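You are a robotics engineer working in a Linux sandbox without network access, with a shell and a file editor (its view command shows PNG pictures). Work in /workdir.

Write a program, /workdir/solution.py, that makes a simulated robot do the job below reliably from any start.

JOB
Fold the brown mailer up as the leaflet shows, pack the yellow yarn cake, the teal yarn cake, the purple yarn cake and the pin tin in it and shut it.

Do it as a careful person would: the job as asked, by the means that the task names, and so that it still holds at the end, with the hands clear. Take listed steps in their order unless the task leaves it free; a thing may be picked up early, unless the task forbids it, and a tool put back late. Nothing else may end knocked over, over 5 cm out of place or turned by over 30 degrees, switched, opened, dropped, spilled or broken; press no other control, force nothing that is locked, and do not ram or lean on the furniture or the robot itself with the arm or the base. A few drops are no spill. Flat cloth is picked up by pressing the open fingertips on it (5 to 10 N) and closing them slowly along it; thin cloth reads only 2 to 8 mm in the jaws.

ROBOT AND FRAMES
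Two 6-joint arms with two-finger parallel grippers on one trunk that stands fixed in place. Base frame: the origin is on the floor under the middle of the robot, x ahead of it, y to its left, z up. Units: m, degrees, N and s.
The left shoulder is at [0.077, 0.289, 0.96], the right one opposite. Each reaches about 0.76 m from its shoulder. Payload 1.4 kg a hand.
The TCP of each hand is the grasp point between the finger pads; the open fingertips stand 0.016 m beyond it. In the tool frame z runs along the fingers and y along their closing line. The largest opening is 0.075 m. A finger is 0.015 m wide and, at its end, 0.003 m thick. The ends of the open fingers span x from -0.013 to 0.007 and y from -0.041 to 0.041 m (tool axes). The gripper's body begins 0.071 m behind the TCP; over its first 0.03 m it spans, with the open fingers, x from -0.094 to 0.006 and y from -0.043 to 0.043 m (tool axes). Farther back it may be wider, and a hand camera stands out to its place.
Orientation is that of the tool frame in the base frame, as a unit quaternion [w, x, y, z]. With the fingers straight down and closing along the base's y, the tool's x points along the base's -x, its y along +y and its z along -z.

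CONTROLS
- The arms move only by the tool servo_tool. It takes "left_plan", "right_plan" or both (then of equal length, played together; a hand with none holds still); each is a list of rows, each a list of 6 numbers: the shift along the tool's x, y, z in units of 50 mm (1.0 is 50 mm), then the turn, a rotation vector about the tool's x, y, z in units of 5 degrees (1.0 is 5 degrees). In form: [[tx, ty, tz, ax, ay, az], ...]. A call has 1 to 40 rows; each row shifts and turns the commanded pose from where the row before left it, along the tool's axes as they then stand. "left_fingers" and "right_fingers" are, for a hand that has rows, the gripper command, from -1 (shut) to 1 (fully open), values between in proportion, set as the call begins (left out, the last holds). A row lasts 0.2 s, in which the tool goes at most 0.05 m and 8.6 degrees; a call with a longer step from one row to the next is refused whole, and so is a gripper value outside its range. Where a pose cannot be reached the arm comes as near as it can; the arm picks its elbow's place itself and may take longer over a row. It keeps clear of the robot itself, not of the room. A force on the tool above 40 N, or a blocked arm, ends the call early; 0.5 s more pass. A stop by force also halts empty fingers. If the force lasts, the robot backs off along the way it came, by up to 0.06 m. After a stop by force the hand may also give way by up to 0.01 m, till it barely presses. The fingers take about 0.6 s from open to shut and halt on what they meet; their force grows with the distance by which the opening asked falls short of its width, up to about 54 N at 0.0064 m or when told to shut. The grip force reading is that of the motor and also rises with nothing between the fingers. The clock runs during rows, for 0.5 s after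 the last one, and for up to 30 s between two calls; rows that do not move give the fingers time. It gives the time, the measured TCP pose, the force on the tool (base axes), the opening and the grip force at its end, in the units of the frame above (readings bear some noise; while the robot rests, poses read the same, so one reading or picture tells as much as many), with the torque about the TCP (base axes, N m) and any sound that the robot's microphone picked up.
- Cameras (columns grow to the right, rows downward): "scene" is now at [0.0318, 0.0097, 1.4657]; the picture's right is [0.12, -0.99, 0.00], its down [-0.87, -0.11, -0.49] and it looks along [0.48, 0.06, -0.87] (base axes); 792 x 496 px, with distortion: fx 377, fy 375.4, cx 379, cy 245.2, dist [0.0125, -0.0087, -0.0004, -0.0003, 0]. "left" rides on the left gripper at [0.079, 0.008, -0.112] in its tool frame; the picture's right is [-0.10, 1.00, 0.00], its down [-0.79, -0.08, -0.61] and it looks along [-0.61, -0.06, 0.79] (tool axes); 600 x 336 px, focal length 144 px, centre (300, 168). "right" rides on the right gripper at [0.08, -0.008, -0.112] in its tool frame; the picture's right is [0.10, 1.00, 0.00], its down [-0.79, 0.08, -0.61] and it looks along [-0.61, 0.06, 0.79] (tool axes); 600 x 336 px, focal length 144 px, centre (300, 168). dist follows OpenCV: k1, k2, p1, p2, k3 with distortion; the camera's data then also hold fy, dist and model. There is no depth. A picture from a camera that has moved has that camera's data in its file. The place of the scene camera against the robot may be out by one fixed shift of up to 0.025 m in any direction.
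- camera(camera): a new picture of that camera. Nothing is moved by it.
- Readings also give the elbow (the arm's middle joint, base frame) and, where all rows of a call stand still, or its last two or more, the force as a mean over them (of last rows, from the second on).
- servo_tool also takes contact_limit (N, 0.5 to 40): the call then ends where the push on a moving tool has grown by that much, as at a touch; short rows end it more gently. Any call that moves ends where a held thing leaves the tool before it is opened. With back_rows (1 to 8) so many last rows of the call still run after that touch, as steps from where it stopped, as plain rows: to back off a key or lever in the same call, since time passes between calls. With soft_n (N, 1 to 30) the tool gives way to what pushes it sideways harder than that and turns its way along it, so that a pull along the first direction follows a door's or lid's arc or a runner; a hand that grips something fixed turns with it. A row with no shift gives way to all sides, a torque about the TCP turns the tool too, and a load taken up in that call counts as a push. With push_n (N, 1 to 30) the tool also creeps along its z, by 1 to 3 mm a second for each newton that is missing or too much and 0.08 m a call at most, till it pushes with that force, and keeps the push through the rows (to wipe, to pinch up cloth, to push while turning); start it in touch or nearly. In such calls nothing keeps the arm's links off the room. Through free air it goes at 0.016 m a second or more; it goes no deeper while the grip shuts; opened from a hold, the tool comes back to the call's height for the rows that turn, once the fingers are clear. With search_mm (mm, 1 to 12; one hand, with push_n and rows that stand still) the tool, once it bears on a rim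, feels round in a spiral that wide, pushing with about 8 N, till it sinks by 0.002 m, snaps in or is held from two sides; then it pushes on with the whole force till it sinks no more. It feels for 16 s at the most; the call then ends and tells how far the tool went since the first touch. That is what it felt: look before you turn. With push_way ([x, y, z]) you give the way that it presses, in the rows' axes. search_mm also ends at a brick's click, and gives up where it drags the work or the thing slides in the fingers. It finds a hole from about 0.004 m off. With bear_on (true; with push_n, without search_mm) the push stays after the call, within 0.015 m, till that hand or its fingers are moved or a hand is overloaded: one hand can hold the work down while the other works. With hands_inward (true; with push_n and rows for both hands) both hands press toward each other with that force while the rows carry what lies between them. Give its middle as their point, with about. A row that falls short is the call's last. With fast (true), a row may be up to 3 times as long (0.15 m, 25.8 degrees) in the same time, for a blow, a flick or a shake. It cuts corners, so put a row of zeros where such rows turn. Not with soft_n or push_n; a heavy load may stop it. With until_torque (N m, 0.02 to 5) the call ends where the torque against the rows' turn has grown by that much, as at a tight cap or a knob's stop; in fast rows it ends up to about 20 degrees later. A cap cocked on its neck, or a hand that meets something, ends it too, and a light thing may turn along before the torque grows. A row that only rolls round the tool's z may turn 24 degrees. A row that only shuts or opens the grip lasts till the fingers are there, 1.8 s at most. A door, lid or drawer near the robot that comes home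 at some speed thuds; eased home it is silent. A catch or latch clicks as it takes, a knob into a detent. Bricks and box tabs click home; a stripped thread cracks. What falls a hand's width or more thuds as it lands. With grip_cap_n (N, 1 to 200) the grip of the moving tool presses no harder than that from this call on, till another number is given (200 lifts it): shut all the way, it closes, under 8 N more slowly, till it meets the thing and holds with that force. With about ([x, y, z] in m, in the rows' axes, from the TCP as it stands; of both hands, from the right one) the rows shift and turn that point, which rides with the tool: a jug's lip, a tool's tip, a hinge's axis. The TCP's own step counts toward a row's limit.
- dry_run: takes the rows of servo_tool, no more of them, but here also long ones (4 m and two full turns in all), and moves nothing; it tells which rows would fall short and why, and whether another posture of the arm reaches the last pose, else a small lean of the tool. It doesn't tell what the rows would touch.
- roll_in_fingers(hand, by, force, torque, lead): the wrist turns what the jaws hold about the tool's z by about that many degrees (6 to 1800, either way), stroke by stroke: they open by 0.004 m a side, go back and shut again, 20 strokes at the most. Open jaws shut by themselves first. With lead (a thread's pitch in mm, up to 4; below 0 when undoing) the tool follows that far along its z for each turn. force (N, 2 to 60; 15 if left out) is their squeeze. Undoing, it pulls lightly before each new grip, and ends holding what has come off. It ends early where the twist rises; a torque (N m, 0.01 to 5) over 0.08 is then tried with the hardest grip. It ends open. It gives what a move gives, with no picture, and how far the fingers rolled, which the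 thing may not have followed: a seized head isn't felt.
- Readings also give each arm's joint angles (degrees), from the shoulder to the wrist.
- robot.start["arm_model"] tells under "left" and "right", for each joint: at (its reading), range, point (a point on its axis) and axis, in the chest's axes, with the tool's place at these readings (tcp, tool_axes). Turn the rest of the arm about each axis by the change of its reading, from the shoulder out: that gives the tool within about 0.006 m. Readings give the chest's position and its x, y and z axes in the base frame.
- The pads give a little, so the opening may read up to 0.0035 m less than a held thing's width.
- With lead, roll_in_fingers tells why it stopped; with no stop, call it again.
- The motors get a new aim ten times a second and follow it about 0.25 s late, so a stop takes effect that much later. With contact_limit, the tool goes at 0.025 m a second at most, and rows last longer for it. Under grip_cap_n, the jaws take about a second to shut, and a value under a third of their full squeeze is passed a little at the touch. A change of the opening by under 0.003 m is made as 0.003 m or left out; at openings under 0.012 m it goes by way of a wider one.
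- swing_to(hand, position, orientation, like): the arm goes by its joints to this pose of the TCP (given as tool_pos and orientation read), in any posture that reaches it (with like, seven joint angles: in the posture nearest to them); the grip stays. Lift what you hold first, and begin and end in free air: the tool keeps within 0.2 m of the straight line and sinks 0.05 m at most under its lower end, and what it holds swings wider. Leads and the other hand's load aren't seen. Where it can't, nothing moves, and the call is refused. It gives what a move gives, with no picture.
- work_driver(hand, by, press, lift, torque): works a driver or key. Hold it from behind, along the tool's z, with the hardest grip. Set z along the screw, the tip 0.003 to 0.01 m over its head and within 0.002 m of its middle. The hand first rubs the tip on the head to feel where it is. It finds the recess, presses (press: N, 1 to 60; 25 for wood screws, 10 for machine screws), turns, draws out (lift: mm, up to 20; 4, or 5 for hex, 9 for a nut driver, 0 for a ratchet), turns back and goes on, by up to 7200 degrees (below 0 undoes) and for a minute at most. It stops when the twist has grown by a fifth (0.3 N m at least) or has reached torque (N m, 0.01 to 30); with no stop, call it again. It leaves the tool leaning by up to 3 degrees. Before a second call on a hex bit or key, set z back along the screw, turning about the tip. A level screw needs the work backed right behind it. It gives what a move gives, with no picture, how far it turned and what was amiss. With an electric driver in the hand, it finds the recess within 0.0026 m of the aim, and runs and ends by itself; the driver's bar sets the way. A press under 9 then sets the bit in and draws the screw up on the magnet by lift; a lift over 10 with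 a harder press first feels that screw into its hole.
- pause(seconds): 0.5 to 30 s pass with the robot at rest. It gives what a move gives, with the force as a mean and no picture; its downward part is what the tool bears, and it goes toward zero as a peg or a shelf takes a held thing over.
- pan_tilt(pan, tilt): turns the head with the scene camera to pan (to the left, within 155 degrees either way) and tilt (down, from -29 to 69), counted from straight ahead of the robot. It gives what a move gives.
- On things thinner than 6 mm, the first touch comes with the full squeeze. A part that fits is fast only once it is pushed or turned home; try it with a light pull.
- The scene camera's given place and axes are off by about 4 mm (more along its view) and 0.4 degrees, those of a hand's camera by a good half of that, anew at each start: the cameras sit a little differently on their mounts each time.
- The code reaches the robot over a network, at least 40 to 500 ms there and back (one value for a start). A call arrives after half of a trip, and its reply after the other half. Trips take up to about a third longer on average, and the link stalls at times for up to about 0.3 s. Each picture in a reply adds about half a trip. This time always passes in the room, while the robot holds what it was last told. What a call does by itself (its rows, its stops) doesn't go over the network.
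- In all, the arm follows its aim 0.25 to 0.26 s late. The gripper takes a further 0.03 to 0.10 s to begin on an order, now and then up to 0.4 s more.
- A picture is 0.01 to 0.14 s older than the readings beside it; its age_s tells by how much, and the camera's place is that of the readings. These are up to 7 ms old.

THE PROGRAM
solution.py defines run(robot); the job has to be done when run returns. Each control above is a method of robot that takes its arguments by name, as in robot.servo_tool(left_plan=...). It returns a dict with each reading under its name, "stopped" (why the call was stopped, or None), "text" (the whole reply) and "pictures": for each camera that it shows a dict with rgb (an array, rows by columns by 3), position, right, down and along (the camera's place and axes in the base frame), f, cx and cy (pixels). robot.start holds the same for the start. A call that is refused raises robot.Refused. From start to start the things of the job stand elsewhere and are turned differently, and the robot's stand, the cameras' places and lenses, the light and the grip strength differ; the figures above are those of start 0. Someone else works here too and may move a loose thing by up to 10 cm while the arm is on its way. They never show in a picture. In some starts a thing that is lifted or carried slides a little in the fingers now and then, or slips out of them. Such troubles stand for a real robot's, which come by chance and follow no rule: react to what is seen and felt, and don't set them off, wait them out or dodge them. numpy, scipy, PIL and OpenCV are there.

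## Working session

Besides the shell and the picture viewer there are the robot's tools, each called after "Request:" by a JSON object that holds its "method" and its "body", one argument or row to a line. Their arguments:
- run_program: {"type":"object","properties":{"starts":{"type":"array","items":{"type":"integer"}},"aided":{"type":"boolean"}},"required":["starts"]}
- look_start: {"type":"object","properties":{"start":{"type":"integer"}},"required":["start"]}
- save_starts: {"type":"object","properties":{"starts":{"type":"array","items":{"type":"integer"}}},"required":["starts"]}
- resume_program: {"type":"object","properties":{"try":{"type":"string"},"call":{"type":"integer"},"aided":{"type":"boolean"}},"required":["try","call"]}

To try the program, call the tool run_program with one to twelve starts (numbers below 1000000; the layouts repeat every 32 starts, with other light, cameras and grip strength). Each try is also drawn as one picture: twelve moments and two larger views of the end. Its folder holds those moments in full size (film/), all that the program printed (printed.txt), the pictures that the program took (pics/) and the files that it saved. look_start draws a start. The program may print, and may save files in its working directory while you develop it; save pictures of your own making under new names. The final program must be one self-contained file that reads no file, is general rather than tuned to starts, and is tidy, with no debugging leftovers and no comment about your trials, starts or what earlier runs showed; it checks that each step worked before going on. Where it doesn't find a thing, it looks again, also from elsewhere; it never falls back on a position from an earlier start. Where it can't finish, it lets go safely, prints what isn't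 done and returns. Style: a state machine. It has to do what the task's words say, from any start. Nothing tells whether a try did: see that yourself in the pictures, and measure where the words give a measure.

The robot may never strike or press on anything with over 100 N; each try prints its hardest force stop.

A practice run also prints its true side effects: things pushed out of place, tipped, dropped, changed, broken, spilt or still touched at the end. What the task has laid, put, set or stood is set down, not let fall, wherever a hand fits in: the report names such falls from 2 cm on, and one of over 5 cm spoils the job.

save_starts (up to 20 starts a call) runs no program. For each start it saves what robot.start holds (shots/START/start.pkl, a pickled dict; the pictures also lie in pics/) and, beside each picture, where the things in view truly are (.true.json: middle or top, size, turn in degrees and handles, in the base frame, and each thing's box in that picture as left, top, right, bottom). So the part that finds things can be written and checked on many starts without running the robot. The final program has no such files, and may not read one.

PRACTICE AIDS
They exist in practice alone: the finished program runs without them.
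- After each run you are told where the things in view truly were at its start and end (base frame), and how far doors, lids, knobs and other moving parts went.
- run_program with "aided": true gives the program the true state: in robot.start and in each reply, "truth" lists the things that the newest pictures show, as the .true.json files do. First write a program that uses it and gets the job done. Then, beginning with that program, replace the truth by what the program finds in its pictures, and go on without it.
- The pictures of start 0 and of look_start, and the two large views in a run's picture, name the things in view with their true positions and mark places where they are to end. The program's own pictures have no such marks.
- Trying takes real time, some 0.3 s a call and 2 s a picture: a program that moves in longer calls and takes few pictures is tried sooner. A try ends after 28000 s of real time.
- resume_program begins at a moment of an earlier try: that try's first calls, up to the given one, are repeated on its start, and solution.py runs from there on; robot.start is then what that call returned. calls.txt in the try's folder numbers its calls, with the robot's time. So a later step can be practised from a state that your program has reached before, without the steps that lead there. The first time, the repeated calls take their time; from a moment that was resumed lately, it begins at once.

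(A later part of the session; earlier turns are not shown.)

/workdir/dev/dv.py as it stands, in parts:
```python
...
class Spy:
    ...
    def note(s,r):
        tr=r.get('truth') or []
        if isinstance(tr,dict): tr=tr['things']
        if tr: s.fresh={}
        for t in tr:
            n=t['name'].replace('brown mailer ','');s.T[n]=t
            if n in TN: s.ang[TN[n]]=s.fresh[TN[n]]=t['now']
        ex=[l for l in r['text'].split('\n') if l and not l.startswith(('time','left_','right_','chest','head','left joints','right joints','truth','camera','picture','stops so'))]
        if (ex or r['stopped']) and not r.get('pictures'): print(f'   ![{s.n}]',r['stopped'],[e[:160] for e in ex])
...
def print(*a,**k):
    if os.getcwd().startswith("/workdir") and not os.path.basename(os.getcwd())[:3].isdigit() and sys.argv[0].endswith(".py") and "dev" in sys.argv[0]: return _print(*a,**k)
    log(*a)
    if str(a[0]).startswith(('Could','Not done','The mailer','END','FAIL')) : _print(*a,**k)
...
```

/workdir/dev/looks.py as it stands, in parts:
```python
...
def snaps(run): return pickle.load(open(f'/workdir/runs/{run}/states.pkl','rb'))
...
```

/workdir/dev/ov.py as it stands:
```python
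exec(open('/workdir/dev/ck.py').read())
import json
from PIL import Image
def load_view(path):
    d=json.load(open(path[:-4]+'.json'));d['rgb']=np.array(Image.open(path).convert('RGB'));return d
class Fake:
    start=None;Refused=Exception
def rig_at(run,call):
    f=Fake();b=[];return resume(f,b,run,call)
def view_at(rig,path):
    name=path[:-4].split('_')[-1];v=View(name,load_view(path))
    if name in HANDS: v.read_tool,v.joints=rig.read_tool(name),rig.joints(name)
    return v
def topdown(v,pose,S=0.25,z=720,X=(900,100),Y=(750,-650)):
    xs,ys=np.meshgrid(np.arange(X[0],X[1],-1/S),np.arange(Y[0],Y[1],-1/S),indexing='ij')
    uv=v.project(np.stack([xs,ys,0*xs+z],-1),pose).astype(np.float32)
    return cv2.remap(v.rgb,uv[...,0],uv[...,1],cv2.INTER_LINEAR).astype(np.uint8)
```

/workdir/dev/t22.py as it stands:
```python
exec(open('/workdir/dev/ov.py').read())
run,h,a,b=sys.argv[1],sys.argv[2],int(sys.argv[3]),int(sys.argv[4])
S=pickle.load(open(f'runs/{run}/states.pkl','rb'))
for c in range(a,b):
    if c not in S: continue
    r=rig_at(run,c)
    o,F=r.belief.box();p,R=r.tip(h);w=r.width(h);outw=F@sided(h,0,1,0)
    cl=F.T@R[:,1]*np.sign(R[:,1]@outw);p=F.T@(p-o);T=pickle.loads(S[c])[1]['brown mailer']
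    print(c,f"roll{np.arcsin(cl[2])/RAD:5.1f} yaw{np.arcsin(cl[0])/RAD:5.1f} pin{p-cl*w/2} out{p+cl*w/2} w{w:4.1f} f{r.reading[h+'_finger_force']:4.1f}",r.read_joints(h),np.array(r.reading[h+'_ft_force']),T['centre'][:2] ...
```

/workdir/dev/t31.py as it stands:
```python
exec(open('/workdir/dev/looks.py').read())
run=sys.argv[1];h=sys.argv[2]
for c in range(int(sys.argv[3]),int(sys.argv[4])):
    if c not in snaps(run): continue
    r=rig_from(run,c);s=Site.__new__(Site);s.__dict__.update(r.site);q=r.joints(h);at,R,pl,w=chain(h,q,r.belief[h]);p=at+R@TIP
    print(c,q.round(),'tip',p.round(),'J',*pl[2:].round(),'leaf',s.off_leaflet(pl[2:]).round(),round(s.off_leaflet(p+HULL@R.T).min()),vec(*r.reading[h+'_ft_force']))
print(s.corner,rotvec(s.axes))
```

```bash
cd /workdir; cat > dev/t33.py <<'E'
exec(open('/workdir/dev/looks.py').read())
for run in sys.argv[1:]:
    L=open(f'runs/{run}/log.txt').read();st=[(int(a),b) for a,b in re.findall(r'\[(\d+)\] t\d+ >> (.*)',L)];prev=None;pc=0
    for c in sorted(snaps(run)):
        T=pickle.loads(snaps(run)[c])[1]
        if 'leaflet' not in T: continue
        v=(*(vec(*T['leaflet']['centre'][:2])*1000).round(),T['leaflet']['yaw'])
        if v!=prev: print(run,c,[b for a,b in st if a<=c][-1],vec(*v));prev=v
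E
python3 dev/t33.py 148_start217 148_start238 148_start215; python3 dev/t32.py 148_start217 148_start238 148_start215
```

```text
148_start217 4 find the blank [593. 399. -83.]
148_start217 148 gauge the arms [611. 397. -78.]
148_start238 4 find the blank [594. 380. -94.]
148_start215 4 find the blank [ 645.  288. -102.]
148_start217 {'gauge the arms': (0, 72, 145, 'left')}
148_start238 {'gauge the arms': (20, 96, 70, 'left'), 'gauge the arms at the work place': (31, 112, 94, 'left'), 'lift the left edge': (33, 106, 155, 'left'), 'fold the left ears in': (0, 97, 262, 'left'), 'fold the left wing': (25, 98, 523, 'left')}
148_start215 {'fold the left wing': (33, 117, 552, 'left')}
```

```bash
cd /workdir; sed -i "s/'camera','picture','stops so'/'camera','picture','stops so','every row','right hand would','left hand would'/" dev/dv.py; grep -v "every row" runs/148_start217/log.txt | sed -n '22,40p' | cut -c1-150; python3 dev/t31.py 148_start217 left 134 150 | cut -c1-200; sed -n 88,96p runs/148_start231/log.txt | cut -c1-150;  python3 dev/t22.py 148_start231 left 452 461 | cut -c1-200
```

```text
  [84] took yellow yarn cake right w40.9 at [ 226.2 -278. ] e [-0.8 -0. ]
  [90] box[364. -82. 135.] e[-0.3 -0.8 -0.7]
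  [100] took yellow yarn cake left w42.2 at [400.8  16.7] e [ 3.8 -1.3]
  [106] box[364. -82. 135.] e[-0.4 -0.7 -0.7]
  [116] took teal yarn cake right w41.6 at [ 299.3 -307. ] e [ 0.3 -1. ]
  [122] box[364. -82. 135.] e[-0.4 -0.8 -0.7]
  [122] slide [363.6 -82.8 134.3] [390. -20.   0.]
  [128] box[372. -93. 107.] e[-0.3  0.  -0.7]
  [128] slide [371.7 -93.  106.3] [390. -20.   0.]
  [134] box[377. -82.  90.] e[-0.6 -0.6 -0.5]
  [134] slide [376.4 -82.6  89.5] [390. -20.   0.]
  [141] box[376. -86.  60.] e[-0.4 -0.  -0.6]
  [141] slide [375.6 -86.   59.4] [390. -20.   0.]
  [149] box[379. -52.  27.] e[-0.2 -0.8 -0.5]
  [149] slide [378.8 -52.8  26.5] [390. -20.   0.]
  [158] box[386. -23.   5.] e[ 0.1 -0.6 -0.1]
  [158] slide [386.1 -23.6   4.9] [390. -20.   0.]
  [167] box[390. -19.   1.] e[-0.  -0.4 -0.3]
[167] t277 >> gauge the arms at the work place
134 [-21.   4. 104.  76.  89. -16.] tip [270. 398. 951.] J [  78.  309. 1227.] [ 312.  398. 1207.] [ 349.  412. 1134.] [ 313.  398. 1098.] leaf [644. 434. 360. 371.] 282 [-1.4 -0.4 -1.3]
135 [ 18.  17. 137.   8.  77.  23.] tip [327. 151. 775.] J [ 135.  261. 1215.] [ 288.  216. 1021.] [350. 197. 968.] [326. 198. 921.] leaf [595. 363. 284. 277.] 176 [0.2 0.8 2.6]
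136 [ 18.  28. 139.  -3.  78.  23.] tip [322. 156. 724.] J [ 176.  248. 1196.] [287. 217. 973.] [348. 198. 918.] [323. 199. 872.] leaf [552. 336. 257. 250.] 151 [-0.4 -0.1 11.2]
137 [ 12.  40. 114.  19.  71.  18.] tip [376. 154. 723.] J [ 226.  252. 1164.] [382. 221. 970.] [435. 211. 906.] [402. 207. 865.] leaf [493. 257. 178. 182.] 85 [-8.4  0.1 11.4]
138 [12. 54. 85. 29. 76. 18.] tip [494. 149. 723.] J [ 269.  245. 1118.] [471. 203. 975.] [530. 192. 916.] [501. 190. 871.] leaf [432. 189. 108. 106.] 7 [-9.4  2.6 10.9]
139 [12. 46. 81. 39. 76. 18.] tip [499. 146. 797.] J [ 245.  249. 1146.] [ 471.  202. 1047.] [531. 191. 990.] [503. 189. 944.] leaf [467. 231. 150. 146.] 47 [-0.3  0.2 -1.7]
140 [-21.   4. 104.  76.  89. -17.] tip [272. 401. 951.] J [  78.  309. 1227.] [ 311.  400. 1208.] [ 349.  415. 1135.] [ 313.  401. 1099.] leaf [644. 435. 360. 370.] 282 [-0.2 -0.7 -1.4]
141 [-21.   4. 104.  76.  89. -17.] tip [272. 401. 951.] J [  78.  309. 1227.] [ 311.  400. 1208.] [ 349.  415. 1135.] [ 313.  401. 1099.] leaf [644. 435. 360. 370.] 282 [-0.2 -0.7 -1.4]
142 [ 11.  34. 114.   7.  70.  19.] tip [452. 142. 776.] J [ 204.  259. 1182.] [ 383.  226. 1008.] [453. 212. 963.] [433. 205. 914.] leaf [520. 278. 197. 185.] 83 [-3.8  1.6  1.6]
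143 [ 12.  42. 115.  -1.  71.  19.] tip [447. 144. 725.] J [ 232.  253. 1159.] [380. 226. 958.] [450. 212. 913.] [430. 206. 864.] leaf [485. 251. 170. 159.] 57 [-0.6  0.8 10.3]
144 [12. 50. 96. 14. 70. 21.] tip [487. 131. 724.] J [ 258.  248. 1131.] [440. 213. 961.] [506. 200. 911.] [482. 194. 864.] leaf [448. 206. 124. 117.] 16 [-9.8  3.1 14.6]
145 [13. 60. 76. 18. 74. 21.] tip [563. 111. 725.] J [ 283.  236. 1093.] [490. 189. 958.] [560. 173. 915.] [541. 168. 865.] leaf [407. 166.  85.  72.] 0 [-9.1  3.6  9. ]
146 [15. 72. 52. 29. 75. 24.] tip [607.  78. 725.] J [ 302.  222. 1042.] [530. 160. 956.] [600. 141. 914.] [583. 137. 864.] leaf [364. 134.  55.  46.] 19 [-9.1  5.4  9.2]
147 [15. 65. 48. 38. 75. 24.] tip [612.  77. 800.] J [ 291.  225. 1072.] [ 530.  160. 1029.] [601. 141. 989.] [585. 137. 939.] leaf [389. 176.  97.  82.] 19 [-0.2 -0.6 -2. ]
148 [-21.   5. 103.  76.  89. -17.] tip [274. 399. 952.] J [  79.  309. 1227.] [ 313.  399. 1209.] [ 351.  414. 1136.] [ 315.  400. 1100.] leaf [643. 434. 359. 369.] 281 [2.8 1.2 2.1]
149 [-21.   5. 103.  76.  89. -17.] tip [274. 399. 952.] J [  79.  309. 1227.] [ 313.  399. 1209.] [ 351.  414. 1136.] [ 315.  400. 1100.] leaf [643. 434. 359. 369.] 281 [2.8 1.2 2.1]
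[526.6 177.5 720.1] [0.  0.  6.5]
  [414] tow [388.9 -29.3   1.7] [403. -20.   0.]
  [427] box[402. -20.   0.] e[-1.4  1.  -0. ]
[427] t916 >> roll the left wall over
  [435] box[402. -17.  -1.] e[-1.4  0.7  0.7] front:90/90 back:88/90
   ![453] None ['heard: click, click']
   ![459] stopped in row 2 (left hand): the force on the tool passed its limit at 40 N (the readings are from after the stop); the commanded pose is n
Could not roll the left wall over: stopped in row 2 (left hand): the force on the tool passed its limit at 40 N (the readings are from after the stop)
  [465] box[403. -23.  -1.] e[-1.6  0.5 -0.1] Lo:90/48 Lr:92/0 Lfe:90/90 Lbe:?/85
[465] t995 >> roll the left wall over
452 roll -0.5 yaw  0.4 pin[-3.5 82.5 35.2] out[-3.4 97.8 35. ] w15.3 f50.6 [ 40.6  30.2 125.   -5.4 111.1  28.5] [-1.7  4.4  5.9] [0.402, -0.018]
   ![0] None ['heard: click, click']
453 roll 32.7 yaw  1.1 pin[-0.7 89.8 33.3] out[ -0.3 104.9  43. ] w18.0 f60.2 [ 49.8  45.9  99.2  27.9 136.3  28.2] [-0.6  1.7 17.1] [0.405, -0.019]
454 roll 27.4 yaw  0.4 pin[ 0.3 89.2 35.3] out[  0.4 104.9  43.4] w17.7 f10.3 [ 48.4  41.9 105.1  20.2 133.5  27.5] [ 1.7 -5.3  6.2] [0.406, -0.017]
455 roll 20.2 yaw  0.2 pin[-2.8 84.8 25.7] out[ -2.7 112.7  35.9] w29.7 f 0.0 [ 46.2  39.  110.6  13.6 127.5  27.9] [ 1.3 -3.7 -1.9] [0.404, -0.013]
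456 roll  1.3 yaw  0.4 pin[-7.6 87.2 26.4] out[ -7.5 107.9  26.8] w20.7 f 0.0 [ 40.   31.2 125.   -4.7 111.5  28.1] [ 1.6 -1.3 -2.8] [0.403, -0.012]
457 roll  1.2 yaw  0.6 pin[-9.6 94.5 26.3] out[ -9.6 103.2  26.5] w 8.7 f59.7 [ 39.9  30.9 125.5  -4.7 111.4  27.9] [ 2.2 -2.8 -0.4] [0.402, -0.013]
458 roll 29.1 yaw  0.5 pin[-4.6 85.7 24.2] out[ -4.4 104.8  34.8] w21.9 f59.7 [ 49.   45.8  99.8  27.3 132.8  30.3] [-1.   5.5 16. ] [0.407, -0.023]
   ![0] stopped in row 2 (left hand): the force on the tool passed its limit at 40 N (the readings are from after the stop); the commanded pose is now the measured one ['stopped in row 2 (left hand): 
459 roll 29.1 yaw  0.2 pin[-4.5 82.3 22.2] out[ -4.4 102.7  33.6] w23.4 f18.9 [ 49.   46.1  99.6  26.8 133.1  30.7] [1.3 1.8 3.1] [0.407, -0.023]
460 roll 28.4 yaw -0.3 pin[-1.8 81.2 25.9] out[ -2.  101.2  36.7] w22.8 f15.3 [ 48.8  45.6  99.5  26.7 133.2  30.9] [0.9 0.  0.2] [0.407, -0.024]
```

```bash
cd /workdir && wc -l src/*.py && cat dev/build.sh && cat dev/devsol.sh && ls runs | tail -20
```

```text
  177 src/a_base.py
  261 src/b_vision.py
  140 src/b_worlds.py
  210 src/c_motion.py
  103 src/d_hands.py
  140 src/d_looks.py
  377 src/e_table.py
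  340 src/f_fold.py
   32 src/g_pack.py
  142 src/h_lid.py
   73 src/i_run.py
 1995 total
#!/bin/sh
cd /workdir; cat src/*.py > solution.py; python3 -m py_compile solution.py && python3 -m pyflakes solution.py 2>/dev/null; wc -l solution.py; cp solution.py old/build_$(date +%H%M).py
#!/bin/sh
cat > /workdir/solution.py <<'E2'
exec(open('/workdir/dev/dv.py').read())
@dev
def run(robot,box):
    play(fresh(robot,box),states())
E2
138_start149
139_start149
140_start149
141_start149
142_start149
143_start149
144_start203
144_start206
144_start211
144_start215
144_start217
144_start219
148_start212
148_start215
148_start217
148_start222
148_start227
148_start231
148_start238
148_start255
```

```bash
cd /workdir && cat src/h_lid.py src/i_run.py
```

```text
# ---------------------------------------------------------------- the lid

TRAY = {"front": 90, "back": 90, **{f"{hand} {name}": 90 for hand in HANDS
                                    for name in ("front ear", "back ear", "outer", "rim", "inner")}}
WING_PATH = (-20, 0, 30, 60, 90, 120, 157, 120, 95, 62)
STRADDLE = 36  # the opening in which the fingers keep the tuck flap folded under the lid


def tuck_aim(hand, lid, tuck, tilt, opening, finger, rest, radius=33, lean=38):
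    """The aim at which the front (-1) or rear (1) fingertip holds the tuck flap, pushing towards the lid's hinge."""
    corner = on_panel({**TRAY, "lid": lid, "tuck": tuck}, "tuck", 211.5 + radius, 0, 0)
    axes = ry(-tilt) @ stance(hand, lean, 90, 90)
    place = corner + 6.5 * axes[:, 0] * np.sign(axes[2, 0]) - ry(-tilt)[:, 0] * finger * opening / 2
    push = spring(STIFF["tuck"], tuck, rest) / (radius * np.sin(max(tuck, 40) * RAD)) * unit(vec(54, 0, 54.6) - corner)
    return place + sided(hand, 0, 10, 0), axes, push + ry(-lid) @ vec(-spring(STIFF["lid"], lid) / 100, 0, 0)


def tuck_pinch(hand, lid, tuck):
    return tuck_aim(hand, lid, tuck, min(lid + tuck, 72), CARD, 1, 0, 24, 46)[:2]


def pinch_tuck(rig, hand):
    angles = rig.belief.angles()
    grip = tuck_pinch(hand, angles["back"] + angles["lid"] - 90, angles["tuck"])
    pinch(rig, hand, above(grip, 50), grip, 40, 200)


def fold_wing(rig, hand):
    """Fold a wing of the upright lid forward while the other hand holds the lid by its tuck flap."""
    holder, least = OTHER[hand], 86 if rig.shape.get(hand + " wing", 0) < 75 else 82
    pinch_tuck(rig, holder)
    work(rig, holder, (*tuck_pinch(holder, 0, 0), -6 * UP), least=3)
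    first, last = vec(56, 88, 0), vec(53, 55, -35)
    aims = [bend(TRAY, hand + " wing", angle, 170, SIDE[hand] * 119,
                 stance(hand, *first + (last - first) * np.clip(angle / 90, 0, 1)), rest=0 if i < 7 else 80)
            for i, angle in enumerate(WING_PATH)]
    push_flap(rig, hand, [(4, 40, 0)], aims, 9, closely=True)
    park(rig, hand)
    let_go(rig, holder)
    check_crease(rig, hand + " wing", least, 91, 60, 20)


def crease_tuck(rig, hand):
    """Turn the pinched flap as far as the wrist goes and lean the lid back under it; then set the lid upright again."""
    def folding(lid, tuck):
        pull = spring(STIFF["tuck"], tuck) + spring(STIFF["lid"], -lid)
        return *tuck_pinch(hand, lid, tuck), ry(-lid) @ vec(pull / 104, 0, -2)

    hold_side(rig, OTHER[hand])
    pinch_tuck(rig, hand)
    work(rig, hand, [folding(*stage) for stage in ((0, 30), (0, 55), (-8, 78), (-24, 96), (-40, 112))], step=10, hold=25)
    work(rig, hand, [tuck_pinch(hand, *stage) for stage in ((-20, 80), (0, 62), (12, 58), (24, 48))], step=10, hold=8)
    work(rig, hand, tuck_pinch(hand, 4, 60), step=10)
    place, axes = rig.goal[hand]
    rig.move({hand: (place, axes)}, {hand: 30}, hold=3)
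    rig.move({hand: [(place - axes[:, 2] * 50, axes), (place - axes[:, 2] * 50 + UP * 45, axes)]}, step=15)
    park(rig, hand)
    let_go(rig, OTHER[hand])
    tuck = look_from_side(rig, *({"lid": 0, "tuck": tuck} for tuck in (62, 35, 5)))["tuck"]
    if tuck < 50:
        raise Failure(f"the tuck flap stands at {tuck:.0f} degrees only")


def lid_aim(hand, lid, tilt, opening, force):
    """The aim at which the rear fingertip presses the lid down."""
    corner = on_panel({**TRAY, "lid": lid}, "lid", 178, SIDE[hand] * 10, 0)
    axes = ry(-tilt) @ stance(hand, 38, 90, 90)
    return corner + 6.5 * axes[:, 0] * np.sign(axes[2, 0]) - ry(-tilt)[:, 0] * opening / 2, axes, -force * UP


def lid_angle(rig):
    """Look how far the lid is down."""
    guesses = ({"lid": lid, "tuck": tuck} for lid, tuck in ((90, 90), (68, 103), (45, 68), (22, 68), (2, 64)))
    return look_from_side(rig, *guesses)["lid"]


def press_lid(rig, hand, opening):
    """Press on the lid, harder if it sticks, until it is down; hold it there to set its crease."""
    for force in (8, 14, 20):
        work(rig, hand, lid_aim(hand, 91, -6, opening, force), least=3)
        rig.reading = rig.robot.pause(seconds=7)
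        if rig.miss(hand)[2] > -2:
            break
    work(rig, hand, lid_aim(hand, 90, -6, opening, 0), least=3)
    lift_off(rig, hand)
    park(rig, hand)


def lower_lid(rig, hand, start):
    """Bring the straddled lid down step by step, pressing harder while its wings rub on the walls."""
    push = 1.5
    for lid in (*np.linspace(start, 73, 7)[1:], 73, 73, 73):
        work(rig, hand, (*tuck_aim(hand, lid, 118, lid - 28, STRADDLE, -1, 62)[:2], -push * UP), step=8, least=2, hold=0)
        lag = -rig.miss(hand)[2]
        push = np.clip(push + (lag - 2) / 3, 1.5, 9)
        if lid == 73 and lag < 5:
            break
    if lag > 10:
        raise Failure("the lid does not go down")


def tuck_in(rig, hand):
    """Roll the tuck flap under between the fingers, lower it behind the front wall and let it spring against it."""
    rest = lid_angle(rig)
    if rest > 55 and rig.shape["tuck"] > 84:
        return
    if rest > 32:
        raise Failure("the lid hangs too low for the fingers to roll its tuck flap under")
    upright = rest < 12
    if upright:
        arrange(rig, LOCKED)
        hold_side(rig, OTHER[hand])
    first = tuck_aim(hand, rest, 50, rest - 10, 46, -1, 62)
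    work(rig, hand, above(first, 60), 46, step=30)
    work(rig, hand, first, step=8)
    rig.settle([hand], 1, 3)
    for lid, tuck, tilt in ((6, 65, -12), (7, 80, -14), (7, 97, -17), (8, 114, -20)):
        work(rig, hand, tuck_aim(hand, rest + lid, tuck, rest + tilt, 46, -1, 62), step=6)
    last = tuck_aim(hand, rest + 9, 116, rest - 20, STRADDLE, -1, 62)
    work(rig, hand, last, STRADDLE, hold=3)
    work(rig, hand, (*last[:2], -UP), least=3)
    if upright:
        let_go(rig, OTHER[hand])
    lower_lid(rig, hand, rest + 10)
    for lid, tilt, opening in ((79, 36, STRADDLE), (82, 20, 37), (84, 0, 39), (88, -6, 54)):
        work(rig, hand, lid_aim(hand, lid, tilt, opening, 6), opening, step=8)
    press_lid(rig, hand, 54)
    if lid_angle(rig) < 55 or rig.shape["tuck"] < 84:
        raise Failure("the tuck flap did not go in behind the front wall")


def shut_lid(rig, hand):
    """Press the lid again if it still stands proud of the walls."""
    if rig.shape["lid"] < 85:
        touch = lid_aim(hand, rig.shape["lid"], -6, 0, 0)
        work(rig, hand, above(touch, 40), 0, step=30)
        work(rig, hand, touch, step=8)
        press_lid(rig, hand, 0)
        if lid_angle(rig) < 85:
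            raise Failure(f"the lid stands at {rig.shape['lid']:.0f} degrees only")


# ---------------------------------------------------------------- the state machine

STATES = {  # for each state: the stage whose work place it needs, its action and the action's arguments
    "find the blank": (None, survey),
    "gauge the arms": (None, calibrate),
    "gauge the arms at the work place": (FLAT, calibrate),
    "lift the lid's edge": (FLAT, pry_flap, "right", "wing"),
    "lift the right edge": (FLAT, pry_flap, "right", "inner"),
    "lift the left edge": (FLAT, pry_flap, "left", "inner"),
    "lift the front edge": (FLAT, lift_front),
    "raise the back wall": (FLAT, raise_back),
    "raise the front wall": (RAISED, raise_front),
    "fold the right ears in": (RAISED, fold_ears, "right"),
    "fold the left ears in": (RAISED, fold_ears, "left"),
    "raise the left wall": (RAISED, raise_side, "left", 76),
    "raise the right wall": (RAISED, raise_side, "right", 88),
    "roll the right wall over": (RAISED, roll_side, "right", True),
    "roll the left wall over": (LOCKED, roll_side, "left", False),
    **{f"pack the {count} thing": (LOCKED, pack) for count in ("first", "second", "third", "fourth")},
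    "fold the left wing": (PACKED, fold_wing, "left"),
    "fold the right wing": (PACKED, fold_wing, "right"),
    "fold the tuck flap": (LOCKED, crease_tuck, "left"),
    "tuck the lid in": (None, tuck_in, "left"),
    "press the lid shut": (None, shut_lid, "left"),
}
TRIES = 4


def withdraw(rig):
    """Put down what is carried, take all push off, let go and park both hands."""
    try:
        if rig.carried and holds(rig, rig.carried[0]):
            hand, _, grip = rig.carried
            rig.goal[hand] = rig.tip(hand)
            haul(rig, [above(rig.tip(hand), 15), above(grip, max(40, rig.tip(hand)[0][2] - grip[0][2]))], step=15)
            set_down(rig, grip)
    finally:
        rig.carried = None
    for hand in HANDS:
        if np.linalg.norm(rig.tip(hand)[0] - parking(hand)[0]) > 30:
            rig.goal[hand] = rig.tip(hand)
            let_go(rig, hand, min(75, rig.width(hand) + 20))


def play(rig, todo):
    """Go through the states in order; one that fails is entered again once the hands are clear."""
    failures, troubles = 0, (Failure, rig.robot.Refused, ArithmeticError, ValueError)
    while todo and failures < TRIES:
        stage, action, *arguments = STATES[todo[0]]
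        try:
            if failures:
                withdraw(rig)
            if stage is not None:
                arrange(rig, stage)
            action(rig, *arguments)
            todo, failures = todo[1:], 0
        except troubles as trouble:
            print(f"Could not {todo[0]}: {trouble}")
            failures += 1
    if todo:
        try:
            withdraw(rig)
        except troubles as trouble:
            print(f"Could not take the hands away: {trouble}")
        print("Not done: " + "; ".join(todo))
    else:
        print("The mailer is folded, packed and shut.")


def run(robot):
    play(Rig(robot), list(STATES))
```

```bash
cd /workdir && cat src/e_table.py
```

```text
# ---------------------------------------------------------------- the table and what stands on it

# Areas in the box frame (x from, x to, y from, y to) for each stage of the mailer: its own, and with what
# the hands need low down.
FLAT, RAISED, LOCKED, PACKED = STAGES = range(4)
TRAY_AREA = [(-107, 107, -144, 144), (-54, 54, -212, 212)]
BLANK_AREA = TRAY_AREA + [(107, 205, -131, 131), (107, 258, -85, 85)]
AREAS = BLANK_AREA, TRAY_AREA, [(-56, 56, -102, 180)], [(-56, 56, -102, 102)]
ROOMS = (BLANK_AREA + [(-10, 35, -228, 228), (107, 230, -283, 0), (-125, -107, -64, 37)],
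         TRAY_AREA + [(-68, 91, -315, 315), (-191, -107, -117, 0), (54, 190, -195, 195)],
         [(-68, 75, -260, 315), (-195, -54, -120, -70)],
         AREAS[PACKED])
TOLERANCES = (7, 9, 3), (10, 18, 5), (6, 15, 4), (9, 15, 4)
HANDY = vec(390, -20, 0)    # the mailer's place (x, y, yaw) at which both hands reach all of it best
PIVOT = vec(45, 0, 0)       # the point of the blank about which it turns in the least room
WRIST = vec(157, 305, 231)  # where the left wrist gets, in the box frame, when that hand folds the lid's wing
TRUNK = vec(155, 880)       # the robot's own body reaches so far forward and so high
HULL = vec(*[(x, y, z) for x in (-94, 7) for y in (-47, 47) for z in (-71, -111)],
           *[(102, y, z) for y in (-22, 22) for z in (-125, -153)],
           *[(x, y, -190) for x in (-86, -2) for y in (-42, 42)])  # corners of the hand, from the fingertips


def seen_from(places, points):
    """Points of the table in the box frame, for each of these places of the mailer."""
    places, points = np.reshape(places, (-1, 1, 3)), np.asarray(points)
    local = (points[..., 0] - places[..., 0] + 1j * (points[..., 1] - places[..., 1])) * np.exp(-1j * RAD * places[..., 2])
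    return local.real, local.imag


def apart(points, places, areas):
    """How far each point is from the nearest of the areas, with the mailer at any of the places (below 0: inside)."""
    x, y = seen_from(places, points)
    beyond = np.array([(np.maximum(x0 - x, x - x1), np.maximum(y0 - y, y - y1)) for x0, x1, y0, y1 in areas])
    return (np.linalg.norm(np.maximum(beyond, 0), axis=1) + np.minimum(beyond.max(1), 0)).min((0, 1))


class Site:
    """The table's edges, the leaflet that leans back on its stand, and where the things to be packed stand."""

    def __init__(self, table, edges, leaflet):
        self.table = table
        self.front, self.right = edges
        self.corner, self.axes = leaflet[0], rz(leaflet[1])
        self.things = {}
        self.packed = []
        locked = HANDY + (13, 0, 0)
        crowding = np.clip(100 - self.off_leaflet(locked + WRIST + UP * table), 0, 36)
        self.places = self.work_place(FLAT), self.work_place(RAISED), locked, locked - (1.22 * crowding, 0, 0)

    def inland(self, points):
        return np.minimum(points[..., 0] - self.front, points[..., 1] - self.right)

    def off_leaflet(self, points):
        depth, width, height = np.moveaxis((points - self.corner) @ self.axes, -1, 0)
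        return np.maximum((0.7 * height - depth) / 1.22, -width)

    def stand(self):
        """Points along the two sides of the leaflet's stand that face the work."""
        steps = np.arange(0, 300, 20)[:, None]
        return self.corner + np.r_[steps * self.axes[:, 1], steps[:10] * self.axes[:, 0]]

    def others(self, name=None):
        return np.array([foot for other, foot in self.things.items() if other != name] + [vec(0, 0, 0)])

    def headroom(self, pose):
        """How far the hand keeps from the leaflet and the robot's body."""
        hull = pose[0] + HULL @ pose[1].T
        return min(self.off_leaflet(np.r_[hull, [pose[0]]]).min(), (hull[:, ::2] - TRUNK).max(1).min() - 20)

    def work_place(self, stage):
        """The handiest place for the mailer at which it, and the left hand behind it, keep off the leaflet."""
        xs, ys = (range(350, 436, 5), range(-130, -19, 5)) if stage == FLAT else (range(380, 401, 2), [HANDY[1]])
        areas, borne = (BLANK_AREA, 103) if stage == FLAT else (TRAY_AREA + [(0, 80, 0, 300)], 66)

        def cost(place):
            crowding = max(0, 12 - apart(self.stand(), place, areas).min()) + max(0, self.front + borne - place[0])
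            return np.abs(place - HANDY) @ (1, 0.7, 0) + 20 * crowding

        return min((vec(x, y, 0) for x in xs for y in ys), key=cost)

    def route(self, start, goal, areas):
        """One or two legs, each a row of places, that lead the mailer round the leaflet to its goal."""
        first, last = (vec(x, y, wrap(yaw)) + rz(yaw) @ PIVOT for x, y, yaw in (start, goal))
        trunk = vec(*[(TRUNK[0] + 15, y) for y in range(-450, 300, 30)])
        gap = min(11, apart(self.stand(), [start, goal], areas).min()) - 3

        def legs(*bends):
            ways = [np.linspace(a, b, 9) for a, b in zip((first, *bends), (*bends, last))]
            return [way - [rz(yaw) @ PIVOT for yaw in way[:, 2]] for way in ways]

        def cost(route):
            places = np.concatenate(route)
            return (np.linalg.norm(np.diff(places, axis=0) * (1, 1, 2), axis=1).sum() + 40 * len(route)
                    + 40 * max(0, gap - apart(self.stand(), places, areas).min())
                    + 3 * max(0, -apart(trunk, places[2:], areas).min())
                    + 60 * np.sum(apart(self.others(), places, areas) < RADIUS + 8))

        return min([legs()] + [legs(vec(x, y, yaw)) for x in range(360, 481, 20) for y in range(-220, 61, 20)
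                               for yaw in np.linspace(first[2], last[2], 5)], key=cost)


# ---------------------------------------------------------------- carrying things

LEAN = 25  # a thing is held with the hand leaning so far, as it has to lean over the tray's wall


def around(foot, name, axes, up=UP):
    """The pose in which the fingers' ends lie along the upper part of a round thing that stands at foot."""
    return foot + up * max(THINGS[name][0] - 9, 13) + axes[:, 2] * 8, axes


def in_tray(rig, foot):
    return "left rim" in rig.locked and apart([foot], rig.belief["box"], [(-45, 45, -80, 80)])[0] < 0


def tray_grip(rig, hand, name, slot):
    """The grip on a thing at this place of the tray: the hand keeps off the lid by tipping what is near it."""
    tip = ry(np.interp(slot[0], (-20, -3, 20), (0, -10, -18)))
    foot = vec(*slot, CARD + RADIUS * abs(tip[2, 0]))
    return placed(rig, around(foot, name, tip @ stance(hand, LEAN, 90, 90), tip[:, 2]))[0][:2]


def best_grip(rig, hand, name, foot, lean=LEAN):
    """The grip on a thing at this place that keeps clear of its neighbours, the leaflet and the robot, or None."""
    def merit(toward):
        place, axes = grip = around(foot, name, stance(hand, lean, toward, toward))
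        fingers = place + vec(*[(x, y, z) for x, z in ((0, 0), (-25, -22), (-45, -45)) for y in (-38, 38)]) @ axes.T
        offsets = fingers[:, None] - rig.site.others(name)
        neighbours = np.maximum(np.linalg.norm(offsets[..., :2], axis=-1) - RADIUS - 7, offsets[..., 2] - 30).min()
        return min(neighbours, rig.site.headroom(grip), rig.site.headroom(above(grip, 60)), 15) - 0.03 * abs(toward - 50)

    if in_tray(rig, foot):
        return tray_grip(rig, hand, name, np.ravel(seen_from(rig.belief["box"], [foot])))
    for toward in sorted(range(-60, 151, 15), key=merit, reverse=True):
        grip = around(foot, name, stance(hand, lean, toward, toward))
        if (merit(toward) > -2 and reaches(rig, hand, [grip, above(grip, 60)])
                and rig.permits(hand, above(grip, 60), (grip[0] - (5, 0, 5), grip[1]))):
            return grip
    return None


def nearer_hand(foot):
    return "left" if foot[1] > 0 else "right"


def free_spot(rig, hand, name, room, lean):
    """The nearest place out of the way at which this hand can set a thing down and pack it from later, or None."""
    site, source = rig.site, rig.site.things[name]
    spots = vec(*[(x, y, site.table) for x in range(240, 641, 10) for y in range(-480, 501, 10)])
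    spots = spots[(site.inland(spots) > 30) & (site.off_leaflet(spots) > 45) & (room(spots) > RADIUS + 14)
                  & (np.linalg.norm(spots[:, None] - site.others(name), axis=-1).min(1) > 70)
                  & (SIDE[hand] * spots[:, 1] > 0)]
    order = np.argsort(np.linalg.norm(spots - source, axis=1) + np.abs(spots[:, 0] - 400) / 3 - 3 * np.minimum(room(spots), 55))
    for spot in spots[order[:60]]:
        if all(best_grip(rig, hand, name, spot, angle) for angle in {lean, LEAN}):
            return spot
    return None


def locate(rig, *names):
    """Find these things anywhere on the table: with the head camera, and failing that with the hands' cameras."""
    missing = set(names)
    for view in itertools.chain(glances(rig), overviews(rig)) if missing else ():
        for name in sorted(missing):
            foot = find_thing(view, rig.belief, rig.site, name)
            if foot is not None:
                rig.site.things[name] = foot
                missing.remove(name)
        if not missing:
            break
    if missing:
        raise Failure(f"the {min(missing)} is not to be seen")


def take(rig, hand, name, lean=LEAN):
    """Hover over a thing, see with the hand's camera that it is still there, and grip it."""
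    site = rig.site
    expected = site.things.pop(name)
    for height in (70, 55, 85, 70):
        grip = best_grip(rig, hand, name, expected, lean)
        if grip is None:
            raise Failure(f"the {hand} hand cannot get at the {name}")
        rig.move({hand: above(grip, height)}, {hand: 54 if in_tray(rig, expected) else 70}, step=30, hold=3, grip_cap_n=200)
        foot = find_thing(rig.view(hand), rig.belief, site, name, expected, (130, 130))
        if foot is not None and np.linalg.norm(foot - expected) < 12:
            break
        expected = expected if foot is None else foot
    else:
        raise Failure(f"the {name} was not where the hand went for it")
    grip = grip[0] + foot - expected, grip[1]
    rig.move({hand: [above(grip, 40), grip]}, step=10)
    rig.settle([hand], 1.5, 2)
    if np.linalg.norm(rig.miss(hand)) > 7:
        raise Failure(f"the fingers did not get down round the {name}")
    rig.move({hand: grip}, {hand: 0}, hold=8, grip_cap_n=6)
    if not holds(rig, hand):
        raise Failure(f"the fingers did not get hold of the {name}")
    site.things[name], rig.carried = foot, (hand, name, grip)
    return grip


def holds(rig, hand):
    return 22 < rig.width(hand) < 52


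def haul(rig, path, **options):
    """Move the hand that carries a thing, and make sure that it still has it."""
    hand, name, _ = rig.carried
    rig.move({hand: path}, **options)
    if not holds(rig, hand):
        raise Failure(f"the {name} slipped from the fingers")


def low_way(rig, goal):
    """Poses that take the carried thing to just above the goal, no higher than the things on the way call for."""
    _, name, grip = rig.carried
    line = np.linspace(grip[0], goal[0], 30)[:, None, :2]
    height = 10 if np.linalg.norm(line - rig.site.others(name)[:, :2], axis=-1).min() > 62 else 40
    return [above(grip, height), above(goal, height)]


def set_down(rig, pose, spare=18):
    """Lower the carried thing until it stands, open the fingers by so much and raise them."""
    hand = rig.carried[0]
    haul(rig, [above(pose, 2), (*pose, -0.8 * UP)], step=8, least=2)
    rig.carried = None
    rig.move({hand: pose}, {hand: rig.width(hand) + spare}, hold=3, grip_cap_n=200)
    rig.move({hand: above(pose, 60)}, step=15, hold=0)


def put_aside(rig, name, room):
    """Carry a thing out of the way; where its own side of the table has no room, pass it to the other hand."""
    site, hand = rig.site, nearer_hand(rig.site.things[name])
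    for hand in (hand, OTHER[hand]):
        lean = next((lean for lean in (LEAN, 35, 45, 15, -15) if best_grip(rig, hand, name, site.things[name], lean)), None)
        if lean is not None:
            break
    else:
        raise Failure(f"neither hand can get at the {name}")
    spot = free_spot(rig, hand, name, room, lean)
    if spot is None:
        spot = passing_spot(rig, hand, name, lean)
    goal = best_grip(rig, hand, name, spot, lean)
    take(rig, hand, name, lean)
    haul(rig, low_way(rig, goal), step=20)
    set_down(rig, goal)
    site.things[name] = spot
    park(rig, hand)


def passing_spot(rig, hand, name, lean):
    """A place just over the table's middle, on the flat blank if need be, that both hands reach."""
    site = rig.site
    for x in (400, 340, 460):
        spot = sided(hand, x, -20, site.table)
        spot[2] += CARD * (apart([spot], rig.belief["box"], BLANK_AREA)[0] < RADIUS / 2)
        if (not rig.shape and np.linalg.norm(site.others(name) - spot, axis=1).min() > 70
                and best_grip(rig, hand, name, spot, lean) and best_grip(rig, OTHER[hand], name, spot)):
            return spot
    raise Failure(f"there is no room to put the {name} aside")


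# ---------------------------------------------------------------- sliding the mailer

DRAG, GIVE = 2.3, 5  # the force (N) that slides the pressed card, and how far the fingers move before it does
INNER_GRIPS = [(x, s * y) for x, y in ((0, 125), (80, 115), (0, 55), (160, 45), (235, 50)) for s in (1, -1)]
EDGE_GRIPS = [(x, s * y) for x, y in ((0, 180), (-80, 115), (165, 100)) for s in (1, -1)]


def pressing(rig, hand, grip, places, stances):
    """Poses in which the shut fingers ride on this point of the mailer through these places, or None."""
    points = [vec(x, y, rig.site.table + CARD) + rz(yaw) @ vec(*grip, 0) for x, y, yaw in places]
    for axes in stances if rig.site.inland(np.array(points)).min() > 10 else ():
        poses = [touching(point, UP, axes) for point in points]
        if min(map(rig.site.headroom, poses)) > 0 and reaches(rig, hand, [above(poses[0], 50), poses[-1], above(poses[-1], 50)]):
            return poses
    return None


def sliding_paths(rig, places):
    """For each hand a path on the mailer: far apart on the blank, and in front of the back wall once that stands."""
    options, walled = {}, rig.shape.get("back", 0) > 10
    for hand in HANDS:
        if walled:
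            grips, stances = [(-5, SIDE[hand] * y) for y in (128, 108, 88)], [rz(places[0][2]) @ stance(hand, 33, 90, 90)]
        else:
            grips = INNER_GRIPS + ([] if rig.shape else EDGE_GRIPS)
            stances = stance(hand, 15, 90), stance(hand, 25, 45), stance(hand, 35, 45)
        options[hand] = [path for grip in grips if (path := pressing(rig, hand, grip, places, stances))]

    def merit(pair):
        left, right = (np.array([pose[0] for pose in path]) for path in pair)
        awkward = sum(np.abs(path[:, 0] - 400).max() for path in (left, right)) + np.abs(left + right)[:, 1].max()
        return min(np.linalg.norm(left[0] - right[0]), 260) - awkward / 4 - 20 * max(0, 140 - (left - right)[:, 1].min())

    pairs = list(itertools.product(options["left"], options["right"]))
    if not pairs or not walled and merit(max(pairs, key=merit)) < 0:
        return None
    return dict(zip(HANDS, max(pairs, key=merit)))


def slide(rig, leg):
    """Press both hands on the mailer and take it along this leg, as far as they can follow it in one stroke."""
    for count in (9, 7, 5, 3):
        places = leg[:count:2]
        if (count == 3 or abs(places[-1][2] - places[0][2]) < 50) and (paths := sliding_paths(rig, places)):
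            break
    else:
        raise Failure("the hands cannot get at the mailer to slide it")
    press, level = -8 * UP, vec(1, 1, 0)
    rig.move({hand: above(paths[hand][0], 50) for hand in HANDS}, dict.fromkeys(HANDS, 0), step=30, grip_cap_n=200)
    rig.move({hand: [above(paths[hand][0], 1), (*paths[hand][0], press)] for hand in HANDS}, step=10, least=3, hold=1)
    landed, pull = {hand: rig.miss(hand) * level for hand in HANDS}, dict.fromkeys(HANDS, 0)
    for i in range(1, len(places)):
        aims = {}
        for hand in HANDS:
            way = paths[hand][i][0] - paths[hand][i - 1][0]
            way /= max(np.linalg.norm(way), 2)
            aims[hand] = paths[hand][i][0] + GIVE * way, paths[hand][i][1], press + DRAG * way + pull[hand]
        rig.move(aims, step=10, least=3, hold=1)
        pull = {hand: np.clip(pull[hand] + (rig.miss(hand) * level - landed[hand]) / 20, -2, 2) for hand in HANDS}
    rig.move({hand: [rig.tip(hand), above(rig.tip(hand), 70)] for hand in HANDS}, step=20, least=2, hold=0)
    park(rig, *HANDS)
    rig.belief.reset(WHERE["box"], places[-1], 1)


def front_grip(hand, angle):
    """The pose in which the fingers pinch the raised front wall."""
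    return on_panel({"front": angle}, "front", -84, SIDE[hand] * 38), ry(angle - 90) @ stance(hand, 35, 90, 90)


def tow(rig, leg):
    """Pinch the raised front wall and lead the mailer along this leg."""
    for hand in HANDS[::1 if leg[0][1] > HANDY[1] else -1]:
        place, axes = front_grip(hand, 87)
        path = [(vec(x, y, rig.site.table) + rz(yaw) @ place, rz(yaw) @ axes) for x, y, yaw in leg]
        if reaches(rig, hand, [above(path[0], 55), *path[::4]]):
            break
    else:
        raise Failure("the hands cannot get at the mailer to move it")
    grip = front_grip(hand, rig.belief.angles()["front"])
    pinch(rig, hand, above(grip, 55), grip, 28, 20)
    rig.move({hand: path}, step=10)
    rig.settle([hand], 1.5, 3)
    let_go(rig, hand)
    rig.belief.reset(WHERE["box"], leg[-1], 1)


def arrange(rig, stage):
    """Get the mailer to its work place, with the things out of its way and out of the hands' way."""
    site, areas, goal = rig.site, AREAS[stage], rig.site.places[stage]
    tolerance = TOLERANCES[max(stage, bool(rig.shape))]
    for _ in range(16):
        look(rig)
        for name in site.things:
            foot = find_thing(rig.seen, rig.belief, site, name, site.things[name], (130, 130))
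            site.things[name] = site.things[name] if foot is None else foot
        locate(rig, *set(THINGS) - set(site.things) - set(site.packed))
        place = rig.belief["box"] * (1, 1, 0) + (0, 0, wrap(rig.belief["box"][2]))
        legs = site.route(place, goal, areas) if np.any(np.abs(place - goal) > tolerance) else []
        if len(legs) > 1 and np.all(np.abs(legs[0][-1] - place) < (12, 12, 4)):
            del legs[0]

        def room(points):
            return np.min([apart(points, np.concatenate([[place], *legs]), areas),
                           *(apart(points, site.places[later], ROOMS[later]) for later in STAGES[stage:])], axis=0)

        blocking = [name for name, foot in site.things.items() if room([foot])[0] < RADIUS + 5 and not in_tray(rig, foot)]
        if blocking:
            put_aside(rig, min(blocking, key=lambda name: room([site.things[name]])[0]), room)
        elif legs:
            (tow if rig.shape.get("front", 0) > 62 else slide)(rig, legs[0])
        else:
            return
    raise Failure("the mailer does not get to its work place")
```

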